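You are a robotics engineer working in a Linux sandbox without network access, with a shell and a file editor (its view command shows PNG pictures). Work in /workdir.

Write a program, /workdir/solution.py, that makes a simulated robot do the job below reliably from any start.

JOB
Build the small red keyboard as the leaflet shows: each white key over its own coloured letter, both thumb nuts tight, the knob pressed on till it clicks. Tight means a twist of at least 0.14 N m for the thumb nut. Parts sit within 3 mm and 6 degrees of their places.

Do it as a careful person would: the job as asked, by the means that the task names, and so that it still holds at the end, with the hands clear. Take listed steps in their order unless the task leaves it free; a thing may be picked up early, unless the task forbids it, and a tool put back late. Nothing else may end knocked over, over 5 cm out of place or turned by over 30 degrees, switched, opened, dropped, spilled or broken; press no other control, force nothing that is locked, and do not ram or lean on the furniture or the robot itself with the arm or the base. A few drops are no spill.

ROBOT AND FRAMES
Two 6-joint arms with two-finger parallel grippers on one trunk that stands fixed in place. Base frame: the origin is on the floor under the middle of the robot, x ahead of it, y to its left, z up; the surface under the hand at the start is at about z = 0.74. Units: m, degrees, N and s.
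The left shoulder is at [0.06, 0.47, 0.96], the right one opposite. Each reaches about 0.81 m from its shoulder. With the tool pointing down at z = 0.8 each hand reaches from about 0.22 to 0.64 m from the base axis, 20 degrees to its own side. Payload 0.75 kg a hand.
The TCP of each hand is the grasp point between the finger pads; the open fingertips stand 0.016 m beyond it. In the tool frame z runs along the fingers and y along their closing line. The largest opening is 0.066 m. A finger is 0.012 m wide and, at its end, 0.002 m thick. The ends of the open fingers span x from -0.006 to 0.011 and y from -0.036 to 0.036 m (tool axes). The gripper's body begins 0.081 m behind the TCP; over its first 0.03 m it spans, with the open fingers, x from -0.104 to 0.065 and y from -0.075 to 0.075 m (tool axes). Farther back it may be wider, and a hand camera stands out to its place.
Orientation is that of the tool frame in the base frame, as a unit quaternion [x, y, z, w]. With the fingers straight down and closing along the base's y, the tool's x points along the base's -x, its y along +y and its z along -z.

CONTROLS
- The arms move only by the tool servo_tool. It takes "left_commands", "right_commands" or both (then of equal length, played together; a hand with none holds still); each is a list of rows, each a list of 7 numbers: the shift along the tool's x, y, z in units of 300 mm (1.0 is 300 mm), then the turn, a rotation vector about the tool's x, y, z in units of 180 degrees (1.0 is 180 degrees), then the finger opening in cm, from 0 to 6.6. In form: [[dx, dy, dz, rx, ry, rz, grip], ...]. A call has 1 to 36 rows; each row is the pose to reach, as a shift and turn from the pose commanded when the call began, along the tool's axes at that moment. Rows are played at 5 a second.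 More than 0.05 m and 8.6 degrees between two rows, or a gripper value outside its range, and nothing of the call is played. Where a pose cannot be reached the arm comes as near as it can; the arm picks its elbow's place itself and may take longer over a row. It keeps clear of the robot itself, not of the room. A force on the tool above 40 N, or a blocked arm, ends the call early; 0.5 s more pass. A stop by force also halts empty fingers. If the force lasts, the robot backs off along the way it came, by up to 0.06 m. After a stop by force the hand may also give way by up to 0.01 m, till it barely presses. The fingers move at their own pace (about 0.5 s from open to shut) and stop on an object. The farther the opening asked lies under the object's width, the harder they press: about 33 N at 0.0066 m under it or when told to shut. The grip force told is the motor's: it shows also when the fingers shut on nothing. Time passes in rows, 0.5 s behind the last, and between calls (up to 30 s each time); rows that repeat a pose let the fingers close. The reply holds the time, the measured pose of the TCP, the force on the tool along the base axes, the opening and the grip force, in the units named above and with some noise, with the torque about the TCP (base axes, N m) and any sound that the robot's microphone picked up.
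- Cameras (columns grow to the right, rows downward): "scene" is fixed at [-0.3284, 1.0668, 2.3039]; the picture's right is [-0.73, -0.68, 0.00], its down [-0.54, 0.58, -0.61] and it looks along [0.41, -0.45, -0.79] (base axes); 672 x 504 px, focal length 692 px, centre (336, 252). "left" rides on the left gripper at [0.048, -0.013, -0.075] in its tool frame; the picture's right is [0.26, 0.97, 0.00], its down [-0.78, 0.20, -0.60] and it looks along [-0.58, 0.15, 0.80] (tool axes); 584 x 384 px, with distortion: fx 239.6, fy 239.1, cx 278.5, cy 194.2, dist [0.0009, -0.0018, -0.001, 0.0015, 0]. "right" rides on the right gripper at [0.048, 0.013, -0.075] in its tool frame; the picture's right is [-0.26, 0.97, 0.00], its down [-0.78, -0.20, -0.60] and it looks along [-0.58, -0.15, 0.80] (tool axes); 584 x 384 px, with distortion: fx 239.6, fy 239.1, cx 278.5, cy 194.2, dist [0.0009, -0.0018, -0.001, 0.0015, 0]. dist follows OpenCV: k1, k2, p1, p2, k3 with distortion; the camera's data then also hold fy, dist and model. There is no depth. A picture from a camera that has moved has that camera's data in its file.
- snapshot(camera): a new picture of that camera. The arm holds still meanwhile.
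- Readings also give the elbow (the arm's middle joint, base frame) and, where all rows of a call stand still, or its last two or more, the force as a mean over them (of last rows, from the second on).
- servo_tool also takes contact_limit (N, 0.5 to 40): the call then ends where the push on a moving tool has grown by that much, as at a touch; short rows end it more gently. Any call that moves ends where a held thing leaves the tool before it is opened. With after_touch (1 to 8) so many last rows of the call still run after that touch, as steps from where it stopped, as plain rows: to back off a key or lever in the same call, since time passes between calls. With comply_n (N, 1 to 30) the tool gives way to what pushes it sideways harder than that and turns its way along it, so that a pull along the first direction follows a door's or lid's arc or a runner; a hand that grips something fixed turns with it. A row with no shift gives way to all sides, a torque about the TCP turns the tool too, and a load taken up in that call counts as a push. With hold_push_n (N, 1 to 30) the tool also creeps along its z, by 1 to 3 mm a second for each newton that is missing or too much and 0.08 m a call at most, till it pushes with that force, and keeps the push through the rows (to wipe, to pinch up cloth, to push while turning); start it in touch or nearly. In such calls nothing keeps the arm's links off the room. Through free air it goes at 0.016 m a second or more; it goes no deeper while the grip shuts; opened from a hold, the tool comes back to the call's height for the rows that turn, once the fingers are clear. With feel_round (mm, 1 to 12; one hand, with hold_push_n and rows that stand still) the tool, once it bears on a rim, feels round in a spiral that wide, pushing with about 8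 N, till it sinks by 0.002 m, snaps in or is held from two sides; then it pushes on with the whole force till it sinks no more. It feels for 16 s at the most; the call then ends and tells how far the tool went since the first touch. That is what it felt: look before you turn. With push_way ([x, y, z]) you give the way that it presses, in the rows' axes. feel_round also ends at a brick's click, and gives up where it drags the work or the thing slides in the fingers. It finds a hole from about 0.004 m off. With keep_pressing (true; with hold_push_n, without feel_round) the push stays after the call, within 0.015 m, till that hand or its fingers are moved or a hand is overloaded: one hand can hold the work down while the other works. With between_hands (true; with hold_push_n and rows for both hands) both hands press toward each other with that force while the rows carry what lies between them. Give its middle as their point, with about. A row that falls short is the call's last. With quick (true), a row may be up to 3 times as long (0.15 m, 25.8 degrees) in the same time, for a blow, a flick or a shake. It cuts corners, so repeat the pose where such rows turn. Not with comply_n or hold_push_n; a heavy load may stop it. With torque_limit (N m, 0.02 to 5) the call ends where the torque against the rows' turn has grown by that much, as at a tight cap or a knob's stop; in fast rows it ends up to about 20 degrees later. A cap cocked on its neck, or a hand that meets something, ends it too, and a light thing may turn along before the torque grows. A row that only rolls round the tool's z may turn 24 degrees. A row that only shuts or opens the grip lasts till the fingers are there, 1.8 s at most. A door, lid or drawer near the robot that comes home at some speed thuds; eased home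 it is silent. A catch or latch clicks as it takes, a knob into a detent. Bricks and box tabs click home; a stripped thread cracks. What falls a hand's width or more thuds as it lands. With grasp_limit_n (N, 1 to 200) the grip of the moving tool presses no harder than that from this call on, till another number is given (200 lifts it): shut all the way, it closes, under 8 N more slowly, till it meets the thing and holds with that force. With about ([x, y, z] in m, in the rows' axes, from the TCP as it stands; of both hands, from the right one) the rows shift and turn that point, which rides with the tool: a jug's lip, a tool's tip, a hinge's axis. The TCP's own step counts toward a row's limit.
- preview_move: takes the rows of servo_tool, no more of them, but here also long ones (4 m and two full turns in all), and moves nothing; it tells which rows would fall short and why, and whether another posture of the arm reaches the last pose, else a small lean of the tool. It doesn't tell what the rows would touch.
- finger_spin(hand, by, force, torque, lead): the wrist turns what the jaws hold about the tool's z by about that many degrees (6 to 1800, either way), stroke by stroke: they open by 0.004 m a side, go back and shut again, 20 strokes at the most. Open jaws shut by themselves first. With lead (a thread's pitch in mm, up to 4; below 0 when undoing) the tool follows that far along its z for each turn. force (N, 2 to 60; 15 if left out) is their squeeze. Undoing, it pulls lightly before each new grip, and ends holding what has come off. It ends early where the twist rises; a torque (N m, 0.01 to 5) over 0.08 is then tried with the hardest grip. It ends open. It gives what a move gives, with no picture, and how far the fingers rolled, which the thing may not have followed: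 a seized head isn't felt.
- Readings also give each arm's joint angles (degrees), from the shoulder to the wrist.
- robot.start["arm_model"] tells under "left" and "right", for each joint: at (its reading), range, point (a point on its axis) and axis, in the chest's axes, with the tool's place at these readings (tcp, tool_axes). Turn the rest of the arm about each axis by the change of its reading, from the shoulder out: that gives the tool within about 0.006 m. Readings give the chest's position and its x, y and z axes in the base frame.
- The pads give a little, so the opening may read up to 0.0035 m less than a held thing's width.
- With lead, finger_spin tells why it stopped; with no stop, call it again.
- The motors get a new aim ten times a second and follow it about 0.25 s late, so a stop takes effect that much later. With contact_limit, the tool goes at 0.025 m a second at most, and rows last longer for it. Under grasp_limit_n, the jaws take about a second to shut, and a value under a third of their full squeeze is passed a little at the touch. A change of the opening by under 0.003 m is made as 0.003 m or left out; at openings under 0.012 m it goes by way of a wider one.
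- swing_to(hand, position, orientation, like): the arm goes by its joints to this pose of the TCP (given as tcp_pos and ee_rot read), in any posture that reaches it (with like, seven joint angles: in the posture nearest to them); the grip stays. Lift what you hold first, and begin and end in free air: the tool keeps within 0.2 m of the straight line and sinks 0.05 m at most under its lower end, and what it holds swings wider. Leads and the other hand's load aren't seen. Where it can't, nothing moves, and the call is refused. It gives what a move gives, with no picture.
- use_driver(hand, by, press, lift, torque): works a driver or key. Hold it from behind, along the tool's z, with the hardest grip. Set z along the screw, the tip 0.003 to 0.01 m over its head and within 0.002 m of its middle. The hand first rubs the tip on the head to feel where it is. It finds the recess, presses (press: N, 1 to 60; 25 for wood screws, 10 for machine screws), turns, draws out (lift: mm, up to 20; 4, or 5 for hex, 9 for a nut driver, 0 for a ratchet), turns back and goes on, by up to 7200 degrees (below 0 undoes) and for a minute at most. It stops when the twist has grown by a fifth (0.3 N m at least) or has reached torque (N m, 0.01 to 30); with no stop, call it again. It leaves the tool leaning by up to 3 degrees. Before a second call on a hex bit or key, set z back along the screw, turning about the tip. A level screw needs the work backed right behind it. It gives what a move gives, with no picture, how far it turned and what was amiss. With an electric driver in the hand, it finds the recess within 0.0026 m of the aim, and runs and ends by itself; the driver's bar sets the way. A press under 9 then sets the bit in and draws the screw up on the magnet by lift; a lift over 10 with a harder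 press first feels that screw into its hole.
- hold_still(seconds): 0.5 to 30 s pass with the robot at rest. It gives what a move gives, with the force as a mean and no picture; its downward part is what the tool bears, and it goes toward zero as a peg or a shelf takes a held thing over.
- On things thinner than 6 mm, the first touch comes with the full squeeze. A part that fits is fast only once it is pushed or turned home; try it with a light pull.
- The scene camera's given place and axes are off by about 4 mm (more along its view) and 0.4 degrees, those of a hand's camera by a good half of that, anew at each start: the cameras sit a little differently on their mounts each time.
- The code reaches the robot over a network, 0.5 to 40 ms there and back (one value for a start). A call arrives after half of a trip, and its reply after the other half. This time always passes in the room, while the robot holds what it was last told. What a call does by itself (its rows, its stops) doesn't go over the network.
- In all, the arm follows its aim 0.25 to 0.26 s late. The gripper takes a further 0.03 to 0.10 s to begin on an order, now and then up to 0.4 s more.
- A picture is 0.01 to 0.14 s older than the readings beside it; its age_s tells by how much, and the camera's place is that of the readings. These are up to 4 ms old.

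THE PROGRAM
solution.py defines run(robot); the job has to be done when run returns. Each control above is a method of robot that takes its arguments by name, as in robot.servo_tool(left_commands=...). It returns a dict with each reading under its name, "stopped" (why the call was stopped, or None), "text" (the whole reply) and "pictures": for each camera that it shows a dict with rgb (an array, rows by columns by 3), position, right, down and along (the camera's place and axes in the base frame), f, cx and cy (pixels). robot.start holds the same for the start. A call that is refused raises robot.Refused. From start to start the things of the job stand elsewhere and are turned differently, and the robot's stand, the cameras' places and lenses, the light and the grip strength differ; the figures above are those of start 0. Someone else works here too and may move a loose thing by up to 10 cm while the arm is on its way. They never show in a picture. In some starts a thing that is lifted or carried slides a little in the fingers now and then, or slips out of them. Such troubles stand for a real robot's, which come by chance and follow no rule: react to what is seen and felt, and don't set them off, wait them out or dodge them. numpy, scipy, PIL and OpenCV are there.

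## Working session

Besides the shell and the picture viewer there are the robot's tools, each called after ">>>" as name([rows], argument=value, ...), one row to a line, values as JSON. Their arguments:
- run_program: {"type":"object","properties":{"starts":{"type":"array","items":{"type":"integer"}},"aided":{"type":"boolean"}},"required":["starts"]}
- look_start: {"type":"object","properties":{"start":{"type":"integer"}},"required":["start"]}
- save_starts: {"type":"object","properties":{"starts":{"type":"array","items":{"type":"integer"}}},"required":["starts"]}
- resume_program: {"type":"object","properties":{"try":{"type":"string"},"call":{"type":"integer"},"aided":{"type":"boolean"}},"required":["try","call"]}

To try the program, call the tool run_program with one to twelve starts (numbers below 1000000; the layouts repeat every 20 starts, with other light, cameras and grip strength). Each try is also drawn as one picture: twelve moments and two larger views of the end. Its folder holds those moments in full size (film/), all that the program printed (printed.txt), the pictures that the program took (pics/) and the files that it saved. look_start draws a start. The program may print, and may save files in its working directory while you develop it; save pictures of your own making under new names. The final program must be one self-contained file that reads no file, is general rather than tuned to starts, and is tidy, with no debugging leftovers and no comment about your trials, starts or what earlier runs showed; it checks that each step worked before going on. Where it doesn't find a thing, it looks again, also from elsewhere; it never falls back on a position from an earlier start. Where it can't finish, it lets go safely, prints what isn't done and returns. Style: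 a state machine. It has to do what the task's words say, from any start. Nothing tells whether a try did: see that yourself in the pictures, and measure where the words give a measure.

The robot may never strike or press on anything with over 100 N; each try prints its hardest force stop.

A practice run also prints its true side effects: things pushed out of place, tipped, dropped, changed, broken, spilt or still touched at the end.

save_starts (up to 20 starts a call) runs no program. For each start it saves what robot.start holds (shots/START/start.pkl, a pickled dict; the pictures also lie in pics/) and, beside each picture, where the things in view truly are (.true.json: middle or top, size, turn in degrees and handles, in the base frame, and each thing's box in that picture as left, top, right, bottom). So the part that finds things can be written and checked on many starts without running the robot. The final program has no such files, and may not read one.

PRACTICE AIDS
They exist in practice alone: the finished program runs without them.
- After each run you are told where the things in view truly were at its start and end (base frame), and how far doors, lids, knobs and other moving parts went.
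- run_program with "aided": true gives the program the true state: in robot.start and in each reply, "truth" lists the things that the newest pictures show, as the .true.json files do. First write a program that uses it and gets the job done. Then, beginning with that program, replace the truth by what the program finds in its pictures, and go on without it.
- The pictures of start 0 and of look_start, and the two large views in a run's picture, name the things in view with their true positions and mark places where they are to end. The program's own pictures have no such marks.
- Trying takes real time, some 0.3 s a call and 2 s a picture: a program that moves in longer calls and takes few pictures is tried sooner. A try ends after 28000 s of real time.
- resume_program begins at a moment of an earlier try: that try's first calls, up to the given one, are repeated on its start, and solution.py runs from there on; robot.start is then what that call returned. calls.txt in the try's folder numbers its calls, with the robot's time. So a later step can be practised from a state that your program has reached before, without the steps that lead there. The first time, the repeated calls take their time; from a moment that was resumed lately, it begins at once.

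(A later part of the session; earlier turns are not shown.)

>>> resume_program(try="015_start10", call=63, aided=true)

```text
start 10: the program ran to its end; ended at 278 s after 70 calls; force stops 0; side effects: none; picture: runs/018_start10/film.png
truly, at the start (base frame, m): small keyboard case middle [0.413, 0.28, 0.77], turned -90.0 degrees; piano key middle [0.413, 0.621, 0.756], turned -82.0 degrees; piano key middle [0.432, -0.007, 0.756], turned -92.0 degrees; piano key middle [0.436, 0.458, 0.756], turned -82.0 degrees; piano key middle [0.49, -0.164, 0.756], turned -98.0 degrees; piano key middle [0.402, 0.702, 0.756], turned -82.0 degrees; piano key middle [0.481, 0.094, 0.756], turned 88.0 degrees; piano key middle [0.425, 0.539, 0.756], turned -82.0 degrees; wide piano key middle [0.43, -0.056, 0.756], turned -92.0 degrees; piano key middle [0.407, 0.661, 0.762], turned -82.0 degrees; piano key middle [0.419, 0.58, 0.762], turned -82.0 degrees; piano key middle [0.43, 0.499, 0.762], turned -82.0 degrees; piano key middle [0.317, -0.097, 0.762], turned 29.0 degrees; piano key middle [0.429, -0.105, 0.762], turned -92.0 degrees; key rail middle [0.309, 0.564, 0.753], turned -82.0 degrees; thumb nut middle [0.304, 0.054, 0.752], turned -98.0 degrees
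truly, at the end (base frame, m): small keyboard case middle [0.405, 0.279, 0.77], turned -87.0 degrees; piano key middle [0.413, 0.621, 0.756], turned -82.0 degrees; piano key middle [0.432, -0.007, 0.756], turned -92.0 degrees; piano key middle [0.436, 0.458, 0.756], turned -82.0 degrees; piano key middle [0.49, -0.164, 0.756], turned -98.0 degrees; piano key middle [0.402, 0.702, 0.756], turned -82.0 degrees; piano key middle [0.481, 0.094, 0.756], turned 88.0 degrees; piano key middle [0.425, 0.539, 0.756], turned -82.0 degrees; wide piano key middle [0.43, -0.056, 0.756], turned -92.0 degrees; piano key middle [0.407, 0.661, 0.762], turned -82.0 degrees; piano key middle [0.419, 0.58, 0.762], turned -82.0 degrees; piano key middle [0.43, 0.499, 0.762], turned -82.0 degrees; piano key middle [0.317, -0.097, 0.762], turned 29.0 degrees; piano key middle [0.429, -0.105, 0.762], turned -92.0 degrees; key rail middle [0.442, 0.282, 0.783], turned -86.0 degrees; thumb nut middle [0.435, 0.389, 0.797], turned 3.0 degrees
on [1.98 1.97 9.93] j5 125.1 lag -0.09 [-0.2, -1.7, 9.8] 0.0 22.8  
turned [-0.18  1.29  5.3 ] j5 -174.9 lag -0.11 [-4.2, -0.3, 1.7] 0.06 11.4  
back [ 0.32 -0.49  3.48] j5 125.4 lag 0.24 [0.8, -1.5, 2.6] 0.05 0.0  
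      nut z 5.4 0.54
turned [-0.3  -0.74  2.2 ] j5 -174.7 lag 0.15 [-1.4, -0.3, 0.8] 0.07 11.2  
back [-0.6  -2.69  0.82] j5 125.1 lag -0.09 [-3.3, 0.4, 2.3] -0.02 0.0  
      nut z 4.8 0.55
turned [-0.67 -2.74  0.04] j5 -174.5 lag 0.33 [-1.2, -0.7, 1.8] 0.07 10.3  
back [-0.9  -2.47 -0.13] j5 124.9 lag -0.27 [-0.6, -0.2, 0.0] -0.05 0.2  
      nut z 6.8 0.57
turned [-0.97 -3.84 -0.3 ] j5 -173.9 lag 0.93 [1.3, -0.6, 2.1] 0.13 11.0  
back [-1.15 -3.76 -0.58] j5 125.0 lag -0.18 [-3.4, 1.7, 1.0] -0.07 0.1  
      nut z 6.8 0.24
turned [-0.97 -2.72 -0.97] j5 -174.8 lag 0.04 [-0.1, 0.1, -0.3] 0.08 11.0  
back [-0.93 -3.25 -0.88] j5 124.7 lag -0.48 [0.6, 0.0, -0.1] -0.09 0.0  
      nut z 7.0 0.28
turned [-0.93 -2.98 -1.06] j5 -174.4 lag 0.43 [-1.9, -0.3, 0.7] 0.1 11.1  
back [-1.07 -3.46 -1.04] j5 124.8 lag -0.39 [-2.3, -0.1, -0.1] -0.13 0.0  
      nut z 7.5 0.24
turned [-1.09 -3.46 -1.34] j5 -174.3 lag 0.54 [-0.3, -1.1, 0.6] 0.12 10.6  
back [-1.49 -3.03 -1.32] j5 125.0 lag -0.18 [0.1, 0.8, 0.2] -0.03 0.2  
      nut z 6.5 0.29
turned [-5.18  2.74  0.37] j5 -167.9 lag 0.00 [-1.7, -0.4, 0.2] 0.06 18.6 stopped in row 8 (left hand): the held thing left  
      nut z 2.2 0.47
saved at call 70
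calls 70 real 102 cpu 1
```

```bash
cd /workdir; ls; wc -l src/*.py; cat mk.sh; cat src/10_geometry.py src/20_shapes.py src/25_parts.py
```

```text
arm0.py
arm_old.py
ba.py
base0.py
cal0.py
casefit.pkl
casefit2.pkl
dev.py
fing0.py
frame.pkl
keyfit.pkl
kin0.py
lay.py
lib.py
mk.sh
mont.py
o2.py
o3.py
ortho.py
pics
rec.py
runs
sfm.py
sfm_obs.pkl
sfm_res.pkl
shots
solution.py
src
start0
t_cal.py
t_cal2.py
t_case.py
t_case2.py
t_ease.py
t_find.py
t_id.py
t_keys.py
t_lag.py
t_show.py
up.py
v
x_common.py
x_fine.py
x_id.py
x_keys.py
x_nut1.py
x_nut2.py
x_survey.py
   85 src/10_geometry.py
  123 src/20_shapes.py
   60 src/25_parts.py
  169 src/40_vision.py
   84 src/45_search.py
  223 src/50_arm.py
   28 src/55_calibration.py
   98 src/60_bench.py
  870 total
#!/bin/bash
# development build: modules + an experiment + the recorder
cd /workdir; cat src/[0-9]*.py "$@" rec.py > solution.py; python -c "import ast;ast.parse(open('solution.py').read())"
from itertools import product

import cv2
import numpy as np
from scipy import ndimage
from scipy.optimize import least_squares
from scipy.spatial import ConvexHull
from scipy.spatial.transform import Rotation

# ---------------------------------------------------------------------------
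# Geometry. Lengths are in mm; a pose is a 4 x 4 matrix.
# ---------------------------------------------------------------------------

X, Y, Z = np.eye(3)


def unit(v):
    return v / np.maximum(np.linalg.norm(v, axis=-1, keepdims=True), 1e-12)


def rotation(vector):
    return cv2.Rodrigues(np.asarray(vector, float))[0]


def rotation_vector(matrix):
    return Rotation.from_matrix(matrix[:3, :3]).as_rotvec()


def pose(turned=np.eye(3), at=(0, 0, 0)):
    result = np.eye(4)
    result[:3, :3], result[:3, 3] = turned[:3, :3], at
    return result


def shift(x=0.0, y=0.0, z=0.0):
    return pose(at=(x, y, z))


def turn(axis, degrees):
    return pose(rotation(np.asarray(axis) * np.radians(degrees)))


def inverse(T):
    return pose(T[:3, :3].T, -T[:3, :3].T @ T[:3, 3])


def apply(T, points):
    return np.asarray(points, float) @ T[:3, :3].T + T[:3, 3]


def from_twist(twist):
    return pose(rotation(twist[3:]), twist[:3])


def to_twist(T):
    return np.r_[T[:3, 3], rotation_vector(T)]


def degrees_between(a, b):
    return np.degrees(np.arccos(np.clip(unit(a) @ unit(b), -1, 1)))


def heading(v):
    return np.degrees(np.arctan2(v[1], v[0]))


def wrapped(degrees):
    return (degrees + 180) % 360 - 180


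def apart(A, B):
    """Distance and angle between two poses."""
    twist = to_twist(inverse(A) @ B)
    return np.linalg.norm(twist[:3]), np.degrees(np.linalg.norm(twist[3:]))


def between(A, B, share):
    return A @ from_twist(share * to_twist(inverse(A) @ B))


def stiffness(mm, degrees):
    """Information matrix of a pose known to within these deviations along and about its axes."""
    return np.diag(1 / np.r_[np.broadcast_to(mm, 3), np.radians(np.broadcast_to(degrees, 3))] ** 2)


# ---------------------------------------------------------------------------
# Shapes: bodies made of convex pieces, with points along their edges.
# ---------------------------------------------------------------------------

PAINTS = {
    'table': (85, 85, 68), 'board': (150, 110, 65), 'finger': (45, 42, 40), 'hole': (20, 16, 12), 'ivory': (205, 190, 165),
    'ebony': (35, 31, 27), 'walnut': (105, 66, 42), 'lacquer': (135, 40, 30), 'felt': (42, 62, 42),
    'brass': (135, 90, 18), 'steel': (110, 95, 80),
    'C': (170, 40, 36), 'D': (205, 100, 36), 'E': (220, 170, 45), 'F': (75, 140, 55),
    'G': (45, 140, 125), 'A': (55, 85, 150), 'B': (125, 65, 135), "C'": (205, 115, 125),
}
PAINT_INDEX = {name: i for i, name in enumerate(PAINTS)}
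PAINT_COLOURS = np.array(list(PAINTS.values()), float)
EDGE_SPACING = 2.5


class Piece:
    """A convex solid between two rings of corners, both counter-clockwise seen from the upper one."""

    def __init__(self, lower, upper, paint, round_=False, edges='all'):
        self.lower, self.upper = np.asarray(lower, float), np.asarray(upper, float)
        self.paint, self.round, self.edges = paint, round_, edges
        self.corners = np.vstack([self.lower, self.upper])
        planes = ConvexHull(self.corners).equations
        self.planes = planes[np.unique(planes.round(4) + 0.0, axis=0, return_index=True)[1]]
        self.middle = self.corners.mean(0)
        self.radius = np.linalg.norm(self.corners - self.middle, axis=1).max()

    def moved(self, T):
        return Piece(apply(T, self.lower), apply(T, self.upper), self.paint, self.round, self.edges)

    def edge_points(self):
        """Rows of point, direction, the normals of both faces, whether it shows only as outline, length, size."""
        if self.edges is None:
            return []
        low, up = self.lower, self.upper
        next_low, next_up = np.roll(low, -1, 0), np.roll(up, -1, 0)
        sides = unit(np.cross(next_up - low, up - next_low))
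        top, bottom = unit(np.cross(up, next_up).sum(0)), -unit(np.cross(low, next_low).sum(0))
        lines = []
        for i, side in enumerate(sides):
            lines.append((up[i], next_up[i], top, side if self.edges == 'all' else top, False))
            if self.edges == 'all':
                lines += [(low[i], next_low[i], bottom, side, False), (low[i], up[i], sides[i - 1], side, self.round)]
        rows = []
        for a, b, one, other, outline in lines:
            length = np.linalg.norm(b - a)
            count = int(length / EDGE_SPACING + 0.73) or 1
            rows += [np.r_[a + (b - a) * (k + 0.5) / count, (b - a) / length, one, other, outline, length / count,
                           self.radius] for k in range(count)]
        return rows


def rectangle(x0, x1, y0, y1, z):
    return [(x0, y0, z), (x1, y0, z), (x1, y1, z), (x0, y1, z)]


def circle(x, y, z, radius, sides):
    angles = np.arange(sides) * 2 * np.pi / sides
    radius = radius / np.cos(np.pi / sides)
    return np.c_[x + radius * np.cos(angles), y + radius * np.sin(angles), np.full(sides, z)]


def box(x0, x1, y0, y1, z0, z1, paint, edges='all'):
    return Piece(rectangle(x0, x1, y0, y1, z0), rectangle(x0, x1, y0, y1, z1), paint, edges=edges)


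def cone(x, y, z0, z1, r0, r1, paint, sides=24):
    return Piece(circle(x, y, z0, r0, sides), circle(x, y, z1, r1, sides), paint, round_=True)


def spot(x, y, z, radius, paint, sides=20):
    """A flat round mark on a level face."""
    return Piece(circle(x, y, z - 0.1, radius, sides), circle(x, y, z + 0.03, radius, sides), paint, edges='top')


def square_spot(x, y, z, half, paint):
    return box(x - half, x + half, y - half, y + half, z - 0.1, z + 0.03, paint, edges='top')


class Body:
    """Pieces that make one thing; relief is how far below its top its outline is best looked for."""

    def __init__(self, pieces, relief=2.0):
        self.pieces, self.relief = list(pieces), relief
        rows = np.array([row for piece in self.pieces for row in piece.edge_points()]).reshape(-1, 15)
        self.points, self.directions = rows[:, 0:3], rows[:, 3:6]
        self.normals = rows[:, 6:12].reshape(-1, 2, 3)
        self.outline, self.lengths, self.tiny = rows[:, 12] > 0, rows[:, 13], rows[:, 14] < 2
        self.corners = np.vstack([piece.corners for piece in self.pieces])
        self.low, self.high = self.corners.min(0), self.corners.max(0)
        self.centre = (self.low + self.high) / 2
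        self.middles = np.array([piece.middle for piece in self.pieces])
        self.radii = np.array([piece.radius for piece in self.pieces])

    def depth_inside(self, points):
        """How deep points (in the body's frame) lie in it; negative outside."""
        return np.max([-(points @ p.planes[:, :3].T + p.planes[:, 3]).max(1) for p in self.pieces], axis=0)


def cast(origin, rays, scene):
    """Follow unit rays into a list of (body, pose). Gives distance, paint, normal and the body's index."""
    distance, paint = np.full(len(rays), np.inf), np.zeros(len(rays), int)
    normal, owner = np.zeros((len(rays), 3)), np.full(len(rays), -1)
    for index, (body, T) in enumerate(scene):
        start, ways = apply(inverse(T), origin), rays @ T[:3, :3]
        offsets = body.middles - start
        near = (offsets ** 2).sum(1)[:, None] - (offsets @ ways.T) ** 2 < body.radii[:, None] ** 2
        for piece, chosen in zip(body.pieces, near):
            chosen = np.flatnonzero(chosen)
            if not len(chosen):
                continue
            slope = ways[chosen] @ piece.planes[:, :3].T + 1e-12
            reach = -(piece.planes[:, :3] @ start + piece.planes[:, 3]) / slope
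            entering = np.where(slope < 0, reach, -np.inf)
            face, entry = entering.argmax(1), entering.max(1)
            hit = (entry > 0) & (entry < np.where(slope > 0, reach, np.inf).min(1)) & (entry < distance[chosen])
            chosen = chosen[hit]
            distance[chosen], paint[chosen], owner[chosen] = entry[hit], PAINT_INDEX[piece.paint], index
            normal[chosen] = piece.planes[face[hit], :3] @ T[:3, :3].T
    return distance, paint, normal, owner


# ---------------------------------------------------------------------------
# The kit. In the case's frame x runs along the key row, y to the rear and z up
# from the table. A part's frame has the same axes when the part is in place.
# ---------------------------------------------------------------------------

TABLE, BOARD = 740.0, 6.0
BED, DECK = 15.5, 35.7
PIN_ROW, STUD_SPAN, SHAFT = 36.5, 108.0, (50.0, 75.5)
NOTES = ('C', 'D', 'E', 'F', 'G', 'A', 'B', "C'")
WHITE_PLACES = dict(zip(NOTES, (np.arange(8) - 3.5) * 23.5))
BLACK_PLACES = (-73.1, -44.4, -2.6, 23.5, 49.6)
HEAD = 11.1
TAILS = {'C': (-HEAD, 1.8), 'D': (-7.1, 7.1), 'E': (-1.8, HEAD), 'F': (-HEAD, 1.8),
         'G': (-7.1, 4.45), 'A': (-4.45, 7.1), 'B': (-1.8, HEAD), "C'": (-HEAD, HEAD)}


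def case_body():
    pieces = [box(-119.5, 119.5, -97.2, 97.2, 0, 15.1, 'lacquer', edges=None),
              box(-95.2, 95.2, -89.5, 49.5, 14, BED, 'felt', edges=None),
              box(-95.25, 95.25, -97.2, -89.5, 14, 21, 'lacquer'),
              box(-95.25, 95.25, 49.5, 97.1, 14, DECK, 'lacquer'),
              box(-119.15, -95.25, -97.2, 96.3, 15.1, DECK, 'walnut'),
              box(95.25, 119.15, -97.2, 96.3, 15.1, DECK, 'walnut'),
              cone(*SHAFT, 39, 48.2, 2.9, 2.9, 'steel', 12),
              Piece(circle(0, 0, DECK, 5.45, 6), circle(0, 0, 39, 5.45, 6), 'steel').moved(shift(*SHAFT) @ turn(Z, 30))]
    pieces += [cone(x, PIN_ROW, DECK, 57.5, 2.4, 2.4, 'steel', 12) for x in (-STUD_SPAN, STUD_SPAN)]
    pieces += [spot(x, -73.6, BED, 8.6, note) for note, x in WHITE_PLACES.items()]
    pieces += [spot(-84.1 + 5.02 * i, 61.35 + 5.02 * j, 35.9, 1.2, 'hole', 6) for i in range(10) for j in range(6)]
    return Body(pieces, relief=28)


def white_key_body(note):
    left, right = TAILS[note]
    return Body([box(-HEAD, HEAD, -67.5, -19.5, 0, 20, 'ivory'), box(left, right, -19.5, 67.5, 0, 20, 'ivory'),
                 spot(0, -53.5, 20, 8.5, note), square_spot((left + right) / 2, 56.5, 20, 1.9, 'hole')])


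def black_key_body():
    return Body([box(-5.85, 5.85, -42.5, 42.5, 0, 20, 'ebony'), square_spot(0, 31.5, 20, 1.9, 'hole'),
                 Piece(rectangle(-5.85, 5.85, -42.5, 19.5, 20), rectangle(-5.2, 5.2, -37.3, 19.5, 31), 'ebony')], relief=8)


def rail_body():
    return Body([box(-119, 119, -11, 11, 0, 14, 'walnut')]
                + [spot(x, 0, 14, 3.1, 'hole', 12) for x in (-STUD_SPAN, STUD_SPAN)])


def nut_body():
    return Body([cone(0, 0, 0, 4, 6, 6, 'brass', 12), cone(0, 0, 4, 13, 11.2, 11.2, 'brass'), spot(0, 0, 13, 2.5, 'hole', 12)])


def knob_body():
    return Body([cone(0, 0, 0, 1.2, 12.7, 12.7, 'ivory'), cone(0, 0, 1.2, 20, 10.3, 9.2, 'ivory')])


CASE = case_body()
BODIES = {**{note: white_key_body(note) for note in NOTES},
          'black': black_key_body(), 'rail': rail_body(), 'nut': nut_body(), 'knob': knob_body()}
```

```bash
cd /workdir; cat src/40_vision.py src/45_search.py
```

```text
# ---------------------------------------------------------------------------
# Vision: a body's pose is fitted to the edges that a picture shows.
# ---------------------------------------------------------------------------

OPPONENT = np.array([[0.33, 0.33, 0.33], [0.7, -0.7, 0.0], [0.4, 0.4, -0.8]])
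PROFILE_STEP = 0.5


def tone(rgb):
    """Log brightness, redness and yellowness; their differences depend little on light and colour cast."""
    return np.log(np.maximum(rgb, 0) + 12.0) @ OPPONENT.T


class Picture:
    """A picture with its camera's pose and the things that hide a part of it."""

    def __init__(self, data, camera, hidden=()):
        self.rgb = np.asarray(data['rgb'], np.float32)
        self.size = np.array(self.rgb.shape[1::-1])
        self.focal = np.array([data['f'], data.get('fy', data['f'])], float)
        self.centre = np.array([data['cx'], data['cy']], float)
        self.distortion = np.array(data.get('dist', np.zeros(5)), float)
        self.camera, self.hidden, self.mask = camera, list(hidden), None

    @property
    def eye(self):
        return self.camera[:3, 3]

    def bent(self, flat):
        k1, k2, p1, p2, k3 = self.distortion
        x, y = np.clip(flat[..., 0], -2, 2), np.clip(flat[..., 1], -2, 2)
        r2 = x * x + y * y
        radial = r2 * (k1 + r2 * (k2 + r2 * k3))
        return np.stack([x * radial + 2 * p1 * x * y + p2 * (r2 + 2 * x * x),
                         y * radial + 2 * p2 * x * y + p1 * (r2 + 2 * y * y)], -1)

    def project(self, points):
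        local = (points - self.eye) @ self.camera[:3, :3]
        flat = local[..., :2] / np.maximum(local[..., 2:], 1e-3)
        return (flat + self.bent(flat)) * self.focal + self.centre

    def rays(self, pixels):
        flat = (pixels - self.centre) / self.focal
        flat = flat - self.bent(flat)
        return unit(np.concatenate([flat, np.ones_like(flat[..., :1])], -1) @ self.camera[:3, :3].T)

    def inside(self, pixels, margin=3):
        return ((pixels > margin) & (pixels < self.size - 1 - margin)).all(-1)

    def clear(self):
        """At a quarter of the size: 1 where the hand leaves the view free."""
        if self.mask is None:
            pixels = 4.0 * np.stack(np.meshgrid(*map(np.arange, self.size // 4)), -1)
            owner = cast(self.eye, self.rays(pixels).reshape(-1, 3), self.hidden)[3]
            self.mask = np.float32(owner < 0).reshape(pixels.shape[:2])
        return self.mask

    def colours(self, pixels, image=None):
        """Colours at a two-dimensional array of pixels."""
        return cv2.remap(self.rgb if image is None else image, pixels.astype(np.float32), None,
                         cv2.INTER_CUBIC, borderMode=cv2.BORDER_REPLICATE)


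class Edges:
    """The points on a body's edges that should show in a picture, and the edges seen near each of them."""

    def __init__(self, picture, body, T, others, reach):
        self.picture = picture
        self.choose(body, T, others, with_details=reach <= 4)
        if len(self.points):
            self.search(reach)

    def choose(self, body, T, others, with_details):
        picture = self.picture
        points = apply(T, body.points)
        sight = points - picture.eye
        facing = np.einsum('nkj,nj->nk', body.normals @ T[:3, :3].T, sight) < 0
        pixels = picture.project(points)
        along = (picture.project(points + 0.1 * body.directions @ T[:3, :3].T) - pixels) / 0.1
        showing = np.where(body.outline, facing.sum(1) == 1, facing.any(1)) & (with_details | ~body.tiny)
        index = np.flatnonzero(showing & picture.inside(pixels))
        across = unit(along[index])[:, ::-1] * (1, -1)
        probes = pixels[index, None] + np.array([0, -1.3, 1.3, -4, 4])[:, None] * across[:, None]
        hits = cast(picture.eye, picture.rays(probes).reshape(-1, 3), [(body, T)] + list(others) + picture.hidden)
        distance, paint, normal, owner = (a.reshape(len(index), 5, *a.shape[1:]) for a in hits)
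        own_distance = np.linalg.norm(sight[index], axis=1)
        covered = (owner > 0) & (distance < own_distance[:, None] - 3)
        same_paint = paint[:, 1] == paint[:, 2]
        folded = (normal[:, 1] * normal[:, 2]).sum(1) < 0.9
        keep = ((distance[:, 0] > own_distance - 1) & ~covered.any(1) & (~same_paint | folded)
                & (owner[:, 1:3] == 0).any(1))
        self.index = index[keep]
        self.points, self.pixels, self.across = body.points[self.index], pixels[self.index], across[keep]
        self.paints = paint[keep, 1:3]
        spacing = np.linalg.norm(along[self.index], axis=1) * body.lengths[self.index]
        self.weight = np.minimum(1, spacing / 4) * np.where(same_paint[keep], 0.25, 1.0)

    def search(self, reach):
        steps = np.arange(-reach - 2, reach + 2.1, PROFILE_STEP)
        line = self.pixels[:, None] + steps[:, None] * self.across[:, None]
        beside = self.across[:, None, ::-1] * (1, -1)
        profile = np.mean([self.picture.colours(line + k * beside) for k in (-1, 0, 1)], axis=0)
        slope = ndimage.gaussian_filter1d(profile, 1.4, axis=1, order=1, mode='nearest') / PROFILE_STEP
        size = np.linalg.norm(slope, axis=2)
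        change = (slope / (ndimage.gaussian_filter1d(profile, 3, axis=1) + 20)) @ OPPONENT.T
        likeness = 0
        for ground in ('table', 'board'):
            contrast = np.diff(tone(PAINT_COLOURS[np.where(self.paints, self.paints, PAINT_INDEX[ground])]), axis=1)
            agreement = np.clip(0.4 + (unit(change) * unit(contrast)).sum(2), 0.05, 1)
            likeness = np.maximum(likeness, np.where(np.linalg.norm(contrast, axis=2) > 0.3, agreement, 0.7))
        strength = (change ** 2).sum(2)
        strength = likeness * strength / (strength + 0.035 ** 2)
        before, here, after = size[:, :-2], size[:, 1:-1], size[:, 2:]
        peak = (here > before) & (here >= after) & (np.abs(steps[1:-1]) <= reach)
        peak &= here > 0.4 * ndimage.maximum_filter1d(size, 11, axis=1)[:, 1:-1]
        strength = np.where(peak & self.picture.inside(line[:, 1:-1], 1), strength[:, 1:-1], 0)
        place = steps[1:-1] + PROFILE_STEP * np.clip(0.5 * (before - after) / (before + after - 2 * here - 1e-9), -1, 1)
        best = np.argsort(-strength, axis=1)[:, :4]
        self.places, self.strengths = np.take_along_axis(place, best, 1), np.take_along_axis(strength, best, 1)

    def misses(self, T, spread):
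        """For each point: how far off the likely edge lies (pixels), and how sure that edge is."""
        moved = ((self.picture.project(apply(T, self.points)) - self.pixels) * self.across).sum(1)
        off = self.places - moved[:, None]
        chance = self.strengths * np.exp(-0.5 * (off / spread) ** 2)
        total = chance.sum(1)
        return (chance * off).sum(1) / (total + 1e-12), total / (total + 0.15)

    def jacobian(self, T):
        """Pixels across each edge for a twist of the body in its own frame."""
        to_camera = inverse(self.picture.camera) @ T
        local = apply(to_camera, self.points)
        scaled = self.across * self.picture.focal / local[:, 2:]
        gradient = np.c_[scaled, -(scaled * local[:, :2]).sum(1) / local[:, 2]] @ to_camera[:3, :3]
        return np.c_[gradient, np.cross(self.points, gradient)]


class Fit:
    """A fitted pose; score is the share of the expected edges that were found, extent their amount."""

    def __init__(self, T, information=np.zeros((6, 6)), score=0.0, extent=0.0):
        self.pose, self.information, self.score, self.extent = T, information, score, extent


def fit(pictures, body, guess, prior, others=(), reach=8, anchor=None):
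    """Fit a body's pose from a guess within reach pixels. prior is the information on its lying at anchor."""
    T, anchor = guess, guess if anchor is None else anchor
    spread = reach / 2
    while True:
        last = spread < 1.2
        views = [Edges(picture, body, T, others, np.ceil(2 * spread + 1)) for picture in pictures]
        views = [view for view in views if len(view.points)]
        if not views:
            return Fit(guess)
        for _ in range(6):
            information, pull, found = np.zeros((6, 6)), np.zeros(6), 0.0
            for view in views:
                miss, sure = view.misses(T, spread)
                J, weight = view.jacobian(T), view.weight * sure / (0.5 + 0.5 * spread) ** 2
                information += J.T @ (J * weight[:, None])
                pull += J.T @ (weight * miss)
                found += view.weight @ sure
            T = T @ from_twist(np.linalg.solve(information + prior, pull - prior @ to_twist(inverse(anchor) @ T)))
            spread = max(0.8, spread * 0.9)
        if last:
            extent = sum(view.weight.sum() for view in views)
            return Fit(T, information, found / extent, extent)


# ---------------------------------------------------------------------------
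# Searching: pictures are laid flat and compared with drawings of a body.
# ---------------------------------------------------------------------------

def level_grid(centre, half, pitch):
    """Points on a level square round centre; rows follow x and columns y."""
    steps = np.arange(-int(half / pitch), int(half / pitch) + 1) * pitch
    return centre + np.stack(np.meshgrid(steps, steps, 0.0, indexing='ij'), -1)[:, :, 0]


def flattened(pictures, grid):
    """The colours that pictures show on a grid of points, steep and near views first, and where any shows."""
    colours, total = np.zeros(grid.shape, np.float32), np.zeros(grid.shape[:2], np.float32)
    for picture in pictures:
        pixels, sight = picture.project(grid), grid - picture.eye
        distance = np.linalg.norm(sight, axis=-1)
        clear = picture.colours(pixels / 4, picture.clear()) > 0.9
        weight = (clear & picture.inside(pixels, 1) & (sight[..., 2] < -0.5 * distance)) * (200 / distance) ** 4
        colours += weight[..., None] * picture.colours(pixels)
        total += weight
    return colours / (total[..., None] + 1e-9), total > 0


def likeness_map(view, seen, drawing, weight):
    """For each shift of a drawing over a view: how well the two agree, from 0 to 1."""
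    def slide(image, kernel):
        return cv2.matchTemplate(np.float32(image), np.float32(kernel), cv2.TM_CCORR)

    weight, view = weight / weight.sum(), view * seen
    drawing = drawing - (weight * drawing).sum()
    share = np.maximum(slide(seen, weight), 1e-3)
    view_mean, drawing_mean = slide(view, weight) / share, slide(seen, weight * drawing) / share
    joint = slide(view, weight * drawing) - share * view_mean * drawing_mean
    view_spread = slide(view * view, weight) - share * view_mean ** 2
    drawing_spread = (weight * drawing ** 2).sum()
    return joint / np.sqrt((np.maximum(view_spread, 0) + 0.1 * drawing_spread) * drawing_spread + 1e-9)


def matches(pictures, body, cue, poses, span, pitch, eye=None):
    """Slide a body, in each of some poses with a common middle, up to span mm over the level.

    cue turns colours into the one number that sets the body off. It is drawn as seen from eye, or
    else from above. Gives (likeness, pose) for each local best, the best first.
    """
    corners = apply(poses[0], body.corners)
    middle = apply(poses[0], body.centre)
    centre = np.r_[middle[:2], corners[:, 2].max() - body.relief]
    half = pitch * np.ceil((np.linalg.norm(corners - middle, axis=1).max() + (8 if eye is None else 20)) / pitch)
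    colours, seen = flattened(pictures, level_grid(centre, half + span, pitch))
    view, grid = cue(colours), level_grid(centre, half, pitch)
    eye = centre + 5000 * Z if eye is None else eye
    rim = cv2.getStructuringElement(cv2.MORPH_ELLIPSE, (2 * int(7 / pitch + 0.5) + 1,) * 2)
    shades = cue(PAINT_COLOURS)
    shades[0] = shades[:2].mean()
    maps = []
    for T in poses:
        _, paint, _, owner = cast(eye, unit(grid - eye).reshape(-1, 3), [(body, T)])
        weight = cv2.dilate(np.float32(owner == 0).reshape(grid.shape[:2]), rim)
        maps.append(likeness_map(view, seen, shades[paint].reshape(weight.shape), weight))
    best, which = np.max(maps, axis=0), np.argmax(maps, axis=0)
    peaks = np.argwhere((best == ndimage.maximum_filter(best, 2 * int(10 / pitch) + 1)) & (best > 0.2))
    found = [(best[i, j], shift(*pitch * ((i, j) - np.array(best.shape) // 2)) @ poses[which[i, j]]) for i, j in peaks]
    return sorted(found, key=lambda match: -match[0])


def turned_about_middle(body, T, angles):
    middle = apply(T, body.centre)
    return [shift(*middle) @ turn(Z, angle) @ shift(*-middle) @ T for angle in angles]


def redness(rgb):
    return tone(rgb)[..., 1]


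def find_case(picture, guess, span, angles, scene=()):
    """The case in a picture, searched for up to span mm and some angles from a guess; or None."""
    poses = turned_about_middle(CASE, guess, angles)
    roughs = [T for _, T in matches([picture], CASE, redness, poses, span, 4)[:2]]
    fits = [fit([picture], CASE, T, stiffness(10, 3), scene, reach=14) for T in [guess] + roughs]
    best = max(fits, key=lambda found: found.score * min(found.extent, 100))
    best = fit([picture], CASE, best.pose, stiffness(8, 2), scene, reach=5)
    return best if best.score > 0.6 and best.extent > 60 else None
```

```bash
cd /workdir; cat src/50_arm.py
```

```text
# ---------------------------------------------------------------------------
# The arms. Their joints read off by small constant angles, which pictures of
# the case reveal, and rest short of their aim by what friction holds back.
# ---------------------------------------------------------------------------

JOINTS = [0, 1, 3, 4, 5, 6]
DOWN = turn(Y, 180)
FRICTION = np.radians([0.25, 0.52, 0.38, 0.08, 0.1, 0.28])
RUN_UP = np.radians([0.7, -1.3, -0.9, -1.7, 2.2, 2.0])
EASING = (1, 1, 0.5, 0.25, 0.12, 0.06, 0.03, 0)
FULLY_OPEN = 66.0
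TWIST_WEIGHT = np.r_[np.ones(3), np.full(3, 200.0 ** 2)]


class Trouble(Exception):
    """A step went otherwise than planned."""


def read_pose(axes, position):
    return pose(Rotation.from_matrix(np.array(axes, float).T).as_matrix(), 1000 * np.array(position))


def camera_of(data):
    return read_pose([data['right'], data['down'], data['along']], data['position'])


def finger_body(gap, margin=0.0):
    """The fingers in the tool's frame."""
    pieces = []
    for sign in (1, -1):
        def ring(x0, x1, y0, y1, z):
            return rectangle(x0 - margin, x1 + margin,
                             *sorted([sign * (gap / 2 + y0 - margin), sign * (gap / 2 + y1 + margin)]), z)
        rings = [(ring(-17, 25, 2, 27, -58), ring(3, 12, 0, 2, 16 + margin)),
                 (ring(-17, 31, 5, 27, -58), ring(0, 28, 3.5, 27, -38))]
        pieces += [Piece(near, far, 'finger', edges=None) for near, far in rings]
    return Body(pieces)


class Chain:
    """An arm's kinematics."""

    def __init__(self, start, side):
        model, chest = start['arm_model'][side], read_pose(start['chest axes'], start['chest position'])
        self.zero, self.limits = (np.radians(np.array(model[key])[JOINTS]) for key in ('at', 'range'))
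        self.points = apply(chest, 1000 * np.array(model['point'])[JOINTS])
        self.axes = unit(np.array(model['axis'])[JOINTS]) @ chest[:3, :3].T
        self.tool = chest @ read_pose(model['tool_axes'], model['tcp'])
        shoulder, elbow, wrist = self.points[[1, 2, 4]]
        self.shoulder, self.wrist = shoulder, apply(inverse(self.tool), wrist)
        self.span = np.linalg.norm(elbow - shoulder) + np.linalg.norm(wrist - elbow)

    def forward(self, joints):
        """The tool's pose and its Jacobian."""
        R, at, axes, points = np.eye(3), np.zeros(3), [], []
        for axis, point, angle in zip(self.axes, self.points, joints - self.zero):
            axes.append(R @ axis)
            points.append(R @ point + at)
            R = R @ rotation(axis * angle)
            at = points[-1] - R @ point
        T = pose(R, at) @ self.tool
        return T, np.vstack([np.cross(axes, T[:3, 3] - points).T, np.transpose(axes)])

    def at(self, joints):
        return self.forward(joints)[0]

    def spare_reach(self, T):
        return self.span - np.linalg.norm(apply(T, self.wrist) - self.shoulder)

    def solve(self, T, near=None):
        """The joints for a pose of the tool, or None."""
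        if near is None:
            swing = heading(apply(T, self.wrist) - self.shoulder) - heading(self.points[4] - self.shoulder)
            near = np.radians([np.degrees(self.zero[0]) + wrapped(swing) * self.axes[0, 2], 30, 60, 0, 80, 0])
            here, J = self.forward(near)
            near[5] = np.radians(heading(here[:3, :3].T @ T[:3, 0])) * (J[3:, 5] @ here[:3, 2])
            joints = self.solve(T, near)
            return None if joints is None else np.r_[joints[:5], np.radians(wrapped(np.degrees(joints[5])))]
        joints = np.array(near)
        for _ in range(25):
            here, J = self.forward(joints)
            miss = np.r_[T[:3, 3] - here[:3, 3], cv2.Rodrigues(T[:3, :3] @ here[:3, :3].T)[0].ravel()]
            step = np.linalg.solve(J.T @ (J * TWIST_WEIGHT[:, None]) + 1e-2 * np.eye(6), J.T @ (TWIST_WEIGHT * miss))
            joints += step * min(1, 0.4 / (np.abs(step).max() + 1e-12))
            if np.abs(step).max() < 1e-4:
                return joints if np.abs(miss[:3]).max() < 0.3 else None
        return None


class Arm:
    def __init__(self, robot, side):
        self.robot, self.side = robot, side
        self.chain = Chain(robot.start, side)
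        self.offsets, self.opening = np.zeros(6), FULLY_OPEN
        self.read(robot.start)
        self.aim = self.joints.copy()
        self.told_mount = inverse(self.chain.at(self.joints)) @ camera_of(robot.start['pictures'][side])
        self.mount = self.told_mount

    def read(self, reply):
        """Take in a reply; the joint angles are sharpened by the more finely given pose."""
        self.reply = reply
        joints = np.radians(np.array(self.reading('joint angles'))[JOINTS])
        here, J = self.chain.forward(joints)
        told = pose(Rotation.from_quat(self.reading('ee_rot')).as_matrix(), 1000 * np.array(self.reading('tcp_pos')))
        miss = np.r_[told[:3, 3] - here[:3, 3], rotation_vector(told @ here.T)]
        weight = stiffness(0.12, 0.05)
        self.joints = joints + np.linalg.solve(J.T @ weight @ J + np.eye(6) / np.radians(0.04) ** 2, J.T @ weight @ miss)
        self.gap = 1000 * self.reading('finger_gap')

    def reading(self, name):
        return self.reply[f'{self.side}_{name}']

    @property
    def tool(self):
        return self.chain.at(self.joints + self.offsets)

    def posture(self, T, spare=7.0):
        """Joint readings that put the tool at T, well away from limits and singular postures; or None."""
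        joints = self.chain.solve(T) if self.chain.spare_reach(T) > spare else None
        if joints is None:
            return None
        joints = joints - self.offsets
        room = np.minimum(joints - self.chain.limits[:, 0], self.chain.limits[:, 1] - joints).min()
        return joints if room > np.radians(2) and joints[4] > np.radians(20) else None

    def line(self, first, last, pace):
        """Joint readings along a straight line between two postures, pace mm apart."""
        ends = [self.chain.at(joints)[:3, 3] for joints in (first, last)]
        change = last - first
        swing = np.abs(change[[0, 3, 5]]).sum() + abs(change[[1, 2, 4]].sum())
        count = int(max(np.linalg.norm(ends[1] - ends[0]), np.degrees(swing) * 5) / pace) + 1
        path = []
        for share in np.arange(1, count) / count:
            joints = first + share * change
            straight = self.chain.solve(pose(self.chain.at(joints), ends[0] + share * (ends[1] - ends[0])), joints)
            path.append(joints if straight is None else straight)
        return path + [last]

    def aims_for(self, path):
        """Aims that lead a path by each joint's friction, at most a row apart; and which joints move."""
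        aims, before, lean = [self.aim], self.joints, np.zeros(6)
        for joints in path:
            moving = np.abs(joints - before) > np.radians(0.1)
            lean, before = np.where(moving, np.sign(joints - before), lean), np.where(moving, joints, before)
            distance, angle = apart(self.chain.at(aims[-1]), self.chain.at(joints + lean * FRICTION))
            aims += list(np.linspace(aims[-1], joints + lean * FRICTION, int(max(distance / 44, angle / 7.8)) + 2)[1:])
        return aims[1:], lean != 0

    def follow(self, path, learn=1.0, **options):
        """Play a path of joint readings; learn is the share of the final miss that later moves allow for."""
        aims, moved = self.aims_for(path)
        while aims:
            origin, rows = inverse(self.chain.at(self.aim)), []
            while aims and len(rows) < 19:
                self.aim = aims.pop(0)
                twist = to_twist(origin @ self.chain.at(self.aim))
                rows.append([*map(float, twist[:3] / 300), *map(float, twist[3:] / np.pi), self.opening / 10])
            if not self.play(rows + rows[-1:], **options):
                return False
        self.aim = self.aim + learn * moved * (self.joints - path[-1])
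        return True

    def play(self, rows, **options):
        """One servo call; tells whether it ran to its end."""
        self.read(self.robot.servo_tool(**{f'{self.side}_commands': rows}, **options))
        if self.reply['stopped'] or any('out of reach' in key for key in self.reply):
            self.aim = self.joints
            return False
        return True

    def joints_for(self, T):
        joints = self.posture(T, spare=2.0)
        if joints is None:
            raise Trouble('a pose is out of reach')
        return joints

    def move(self, *poses, pace=32.0, learn=1.0, **options):
        path = [self.joints]
        for T in poses:
            path += self.line(path[-1], self.joints_for(T), pace)
        return self.follow(path[1:], learn, **options)

    def off(self, T, guides):
        """How far sideways the worst of some points of the tool's frame is from where T has it."""
        return np.linalg.norm((apply(self.tool, guides) - apply(T, guides))[:, :2], axis=1).max()

    def settle(self, T, guides, tolerance):
        """Ease down to a pose, always the same way, until the joints' scatter leaves the guides within tolerance."""
        joints = self.joints_for(T)
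        for attempt in range(14):
            if not self.follow([joints + share * RUN_UP for share in EASING], learn=0.4 + 0.4 / (1 + attempt)):
                break
            if self.off(T, guides) < tolerance * (1 + attempt / 10) and abs(self.tool[2, 3] - T[2, 3]) < 1.5:
                return
        raise Trouble('the hand does not come to rest where it should')

    def grip(self, opening, **options):
        self.opening = float(np.clip(opening, 0, FULLY_OPEN))
        self.play([[0.0] * 6 + [self.opening / 10]] * 3, **options)

    def look(self):
        data = self.robot.snapshot(camera=self.side)['pictures'][self.side]
        return self.picture(data)

    def picture(self, data):
        joints = self.chain.solve(camera_of(data) @ inverse(self.told_mount), self.joints)
        picture = Picture(data, np.eye(4))
        picture.joints, picture.fingers = self.joints if joints is None else joints, finger_body(self.gap, 2.0)
        return self.placed(picture)

    def placed(self, picture):
        """Give a picture the place that the present calibration puts it at."""
        picture.tool = self.chain.at(picture.joints + self.offsets)
        picture.camera, picture.hidden = picture.tool @ self.mount, [(picture.fingers, picture.tool)]
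        return picture

    def viewpoint(self, target, yaw, tilt, distance):
        """The tool's pose that shows a point in the part of the picture that the fingers leave free."""
        R = turn(Z, yaw) @ turn(Y, tilt) @ DOWN
        return shift(*target) @ R @ shift(*-apply(self.mount, distance * unit(np.array([0, -0.3, 1]))))
```

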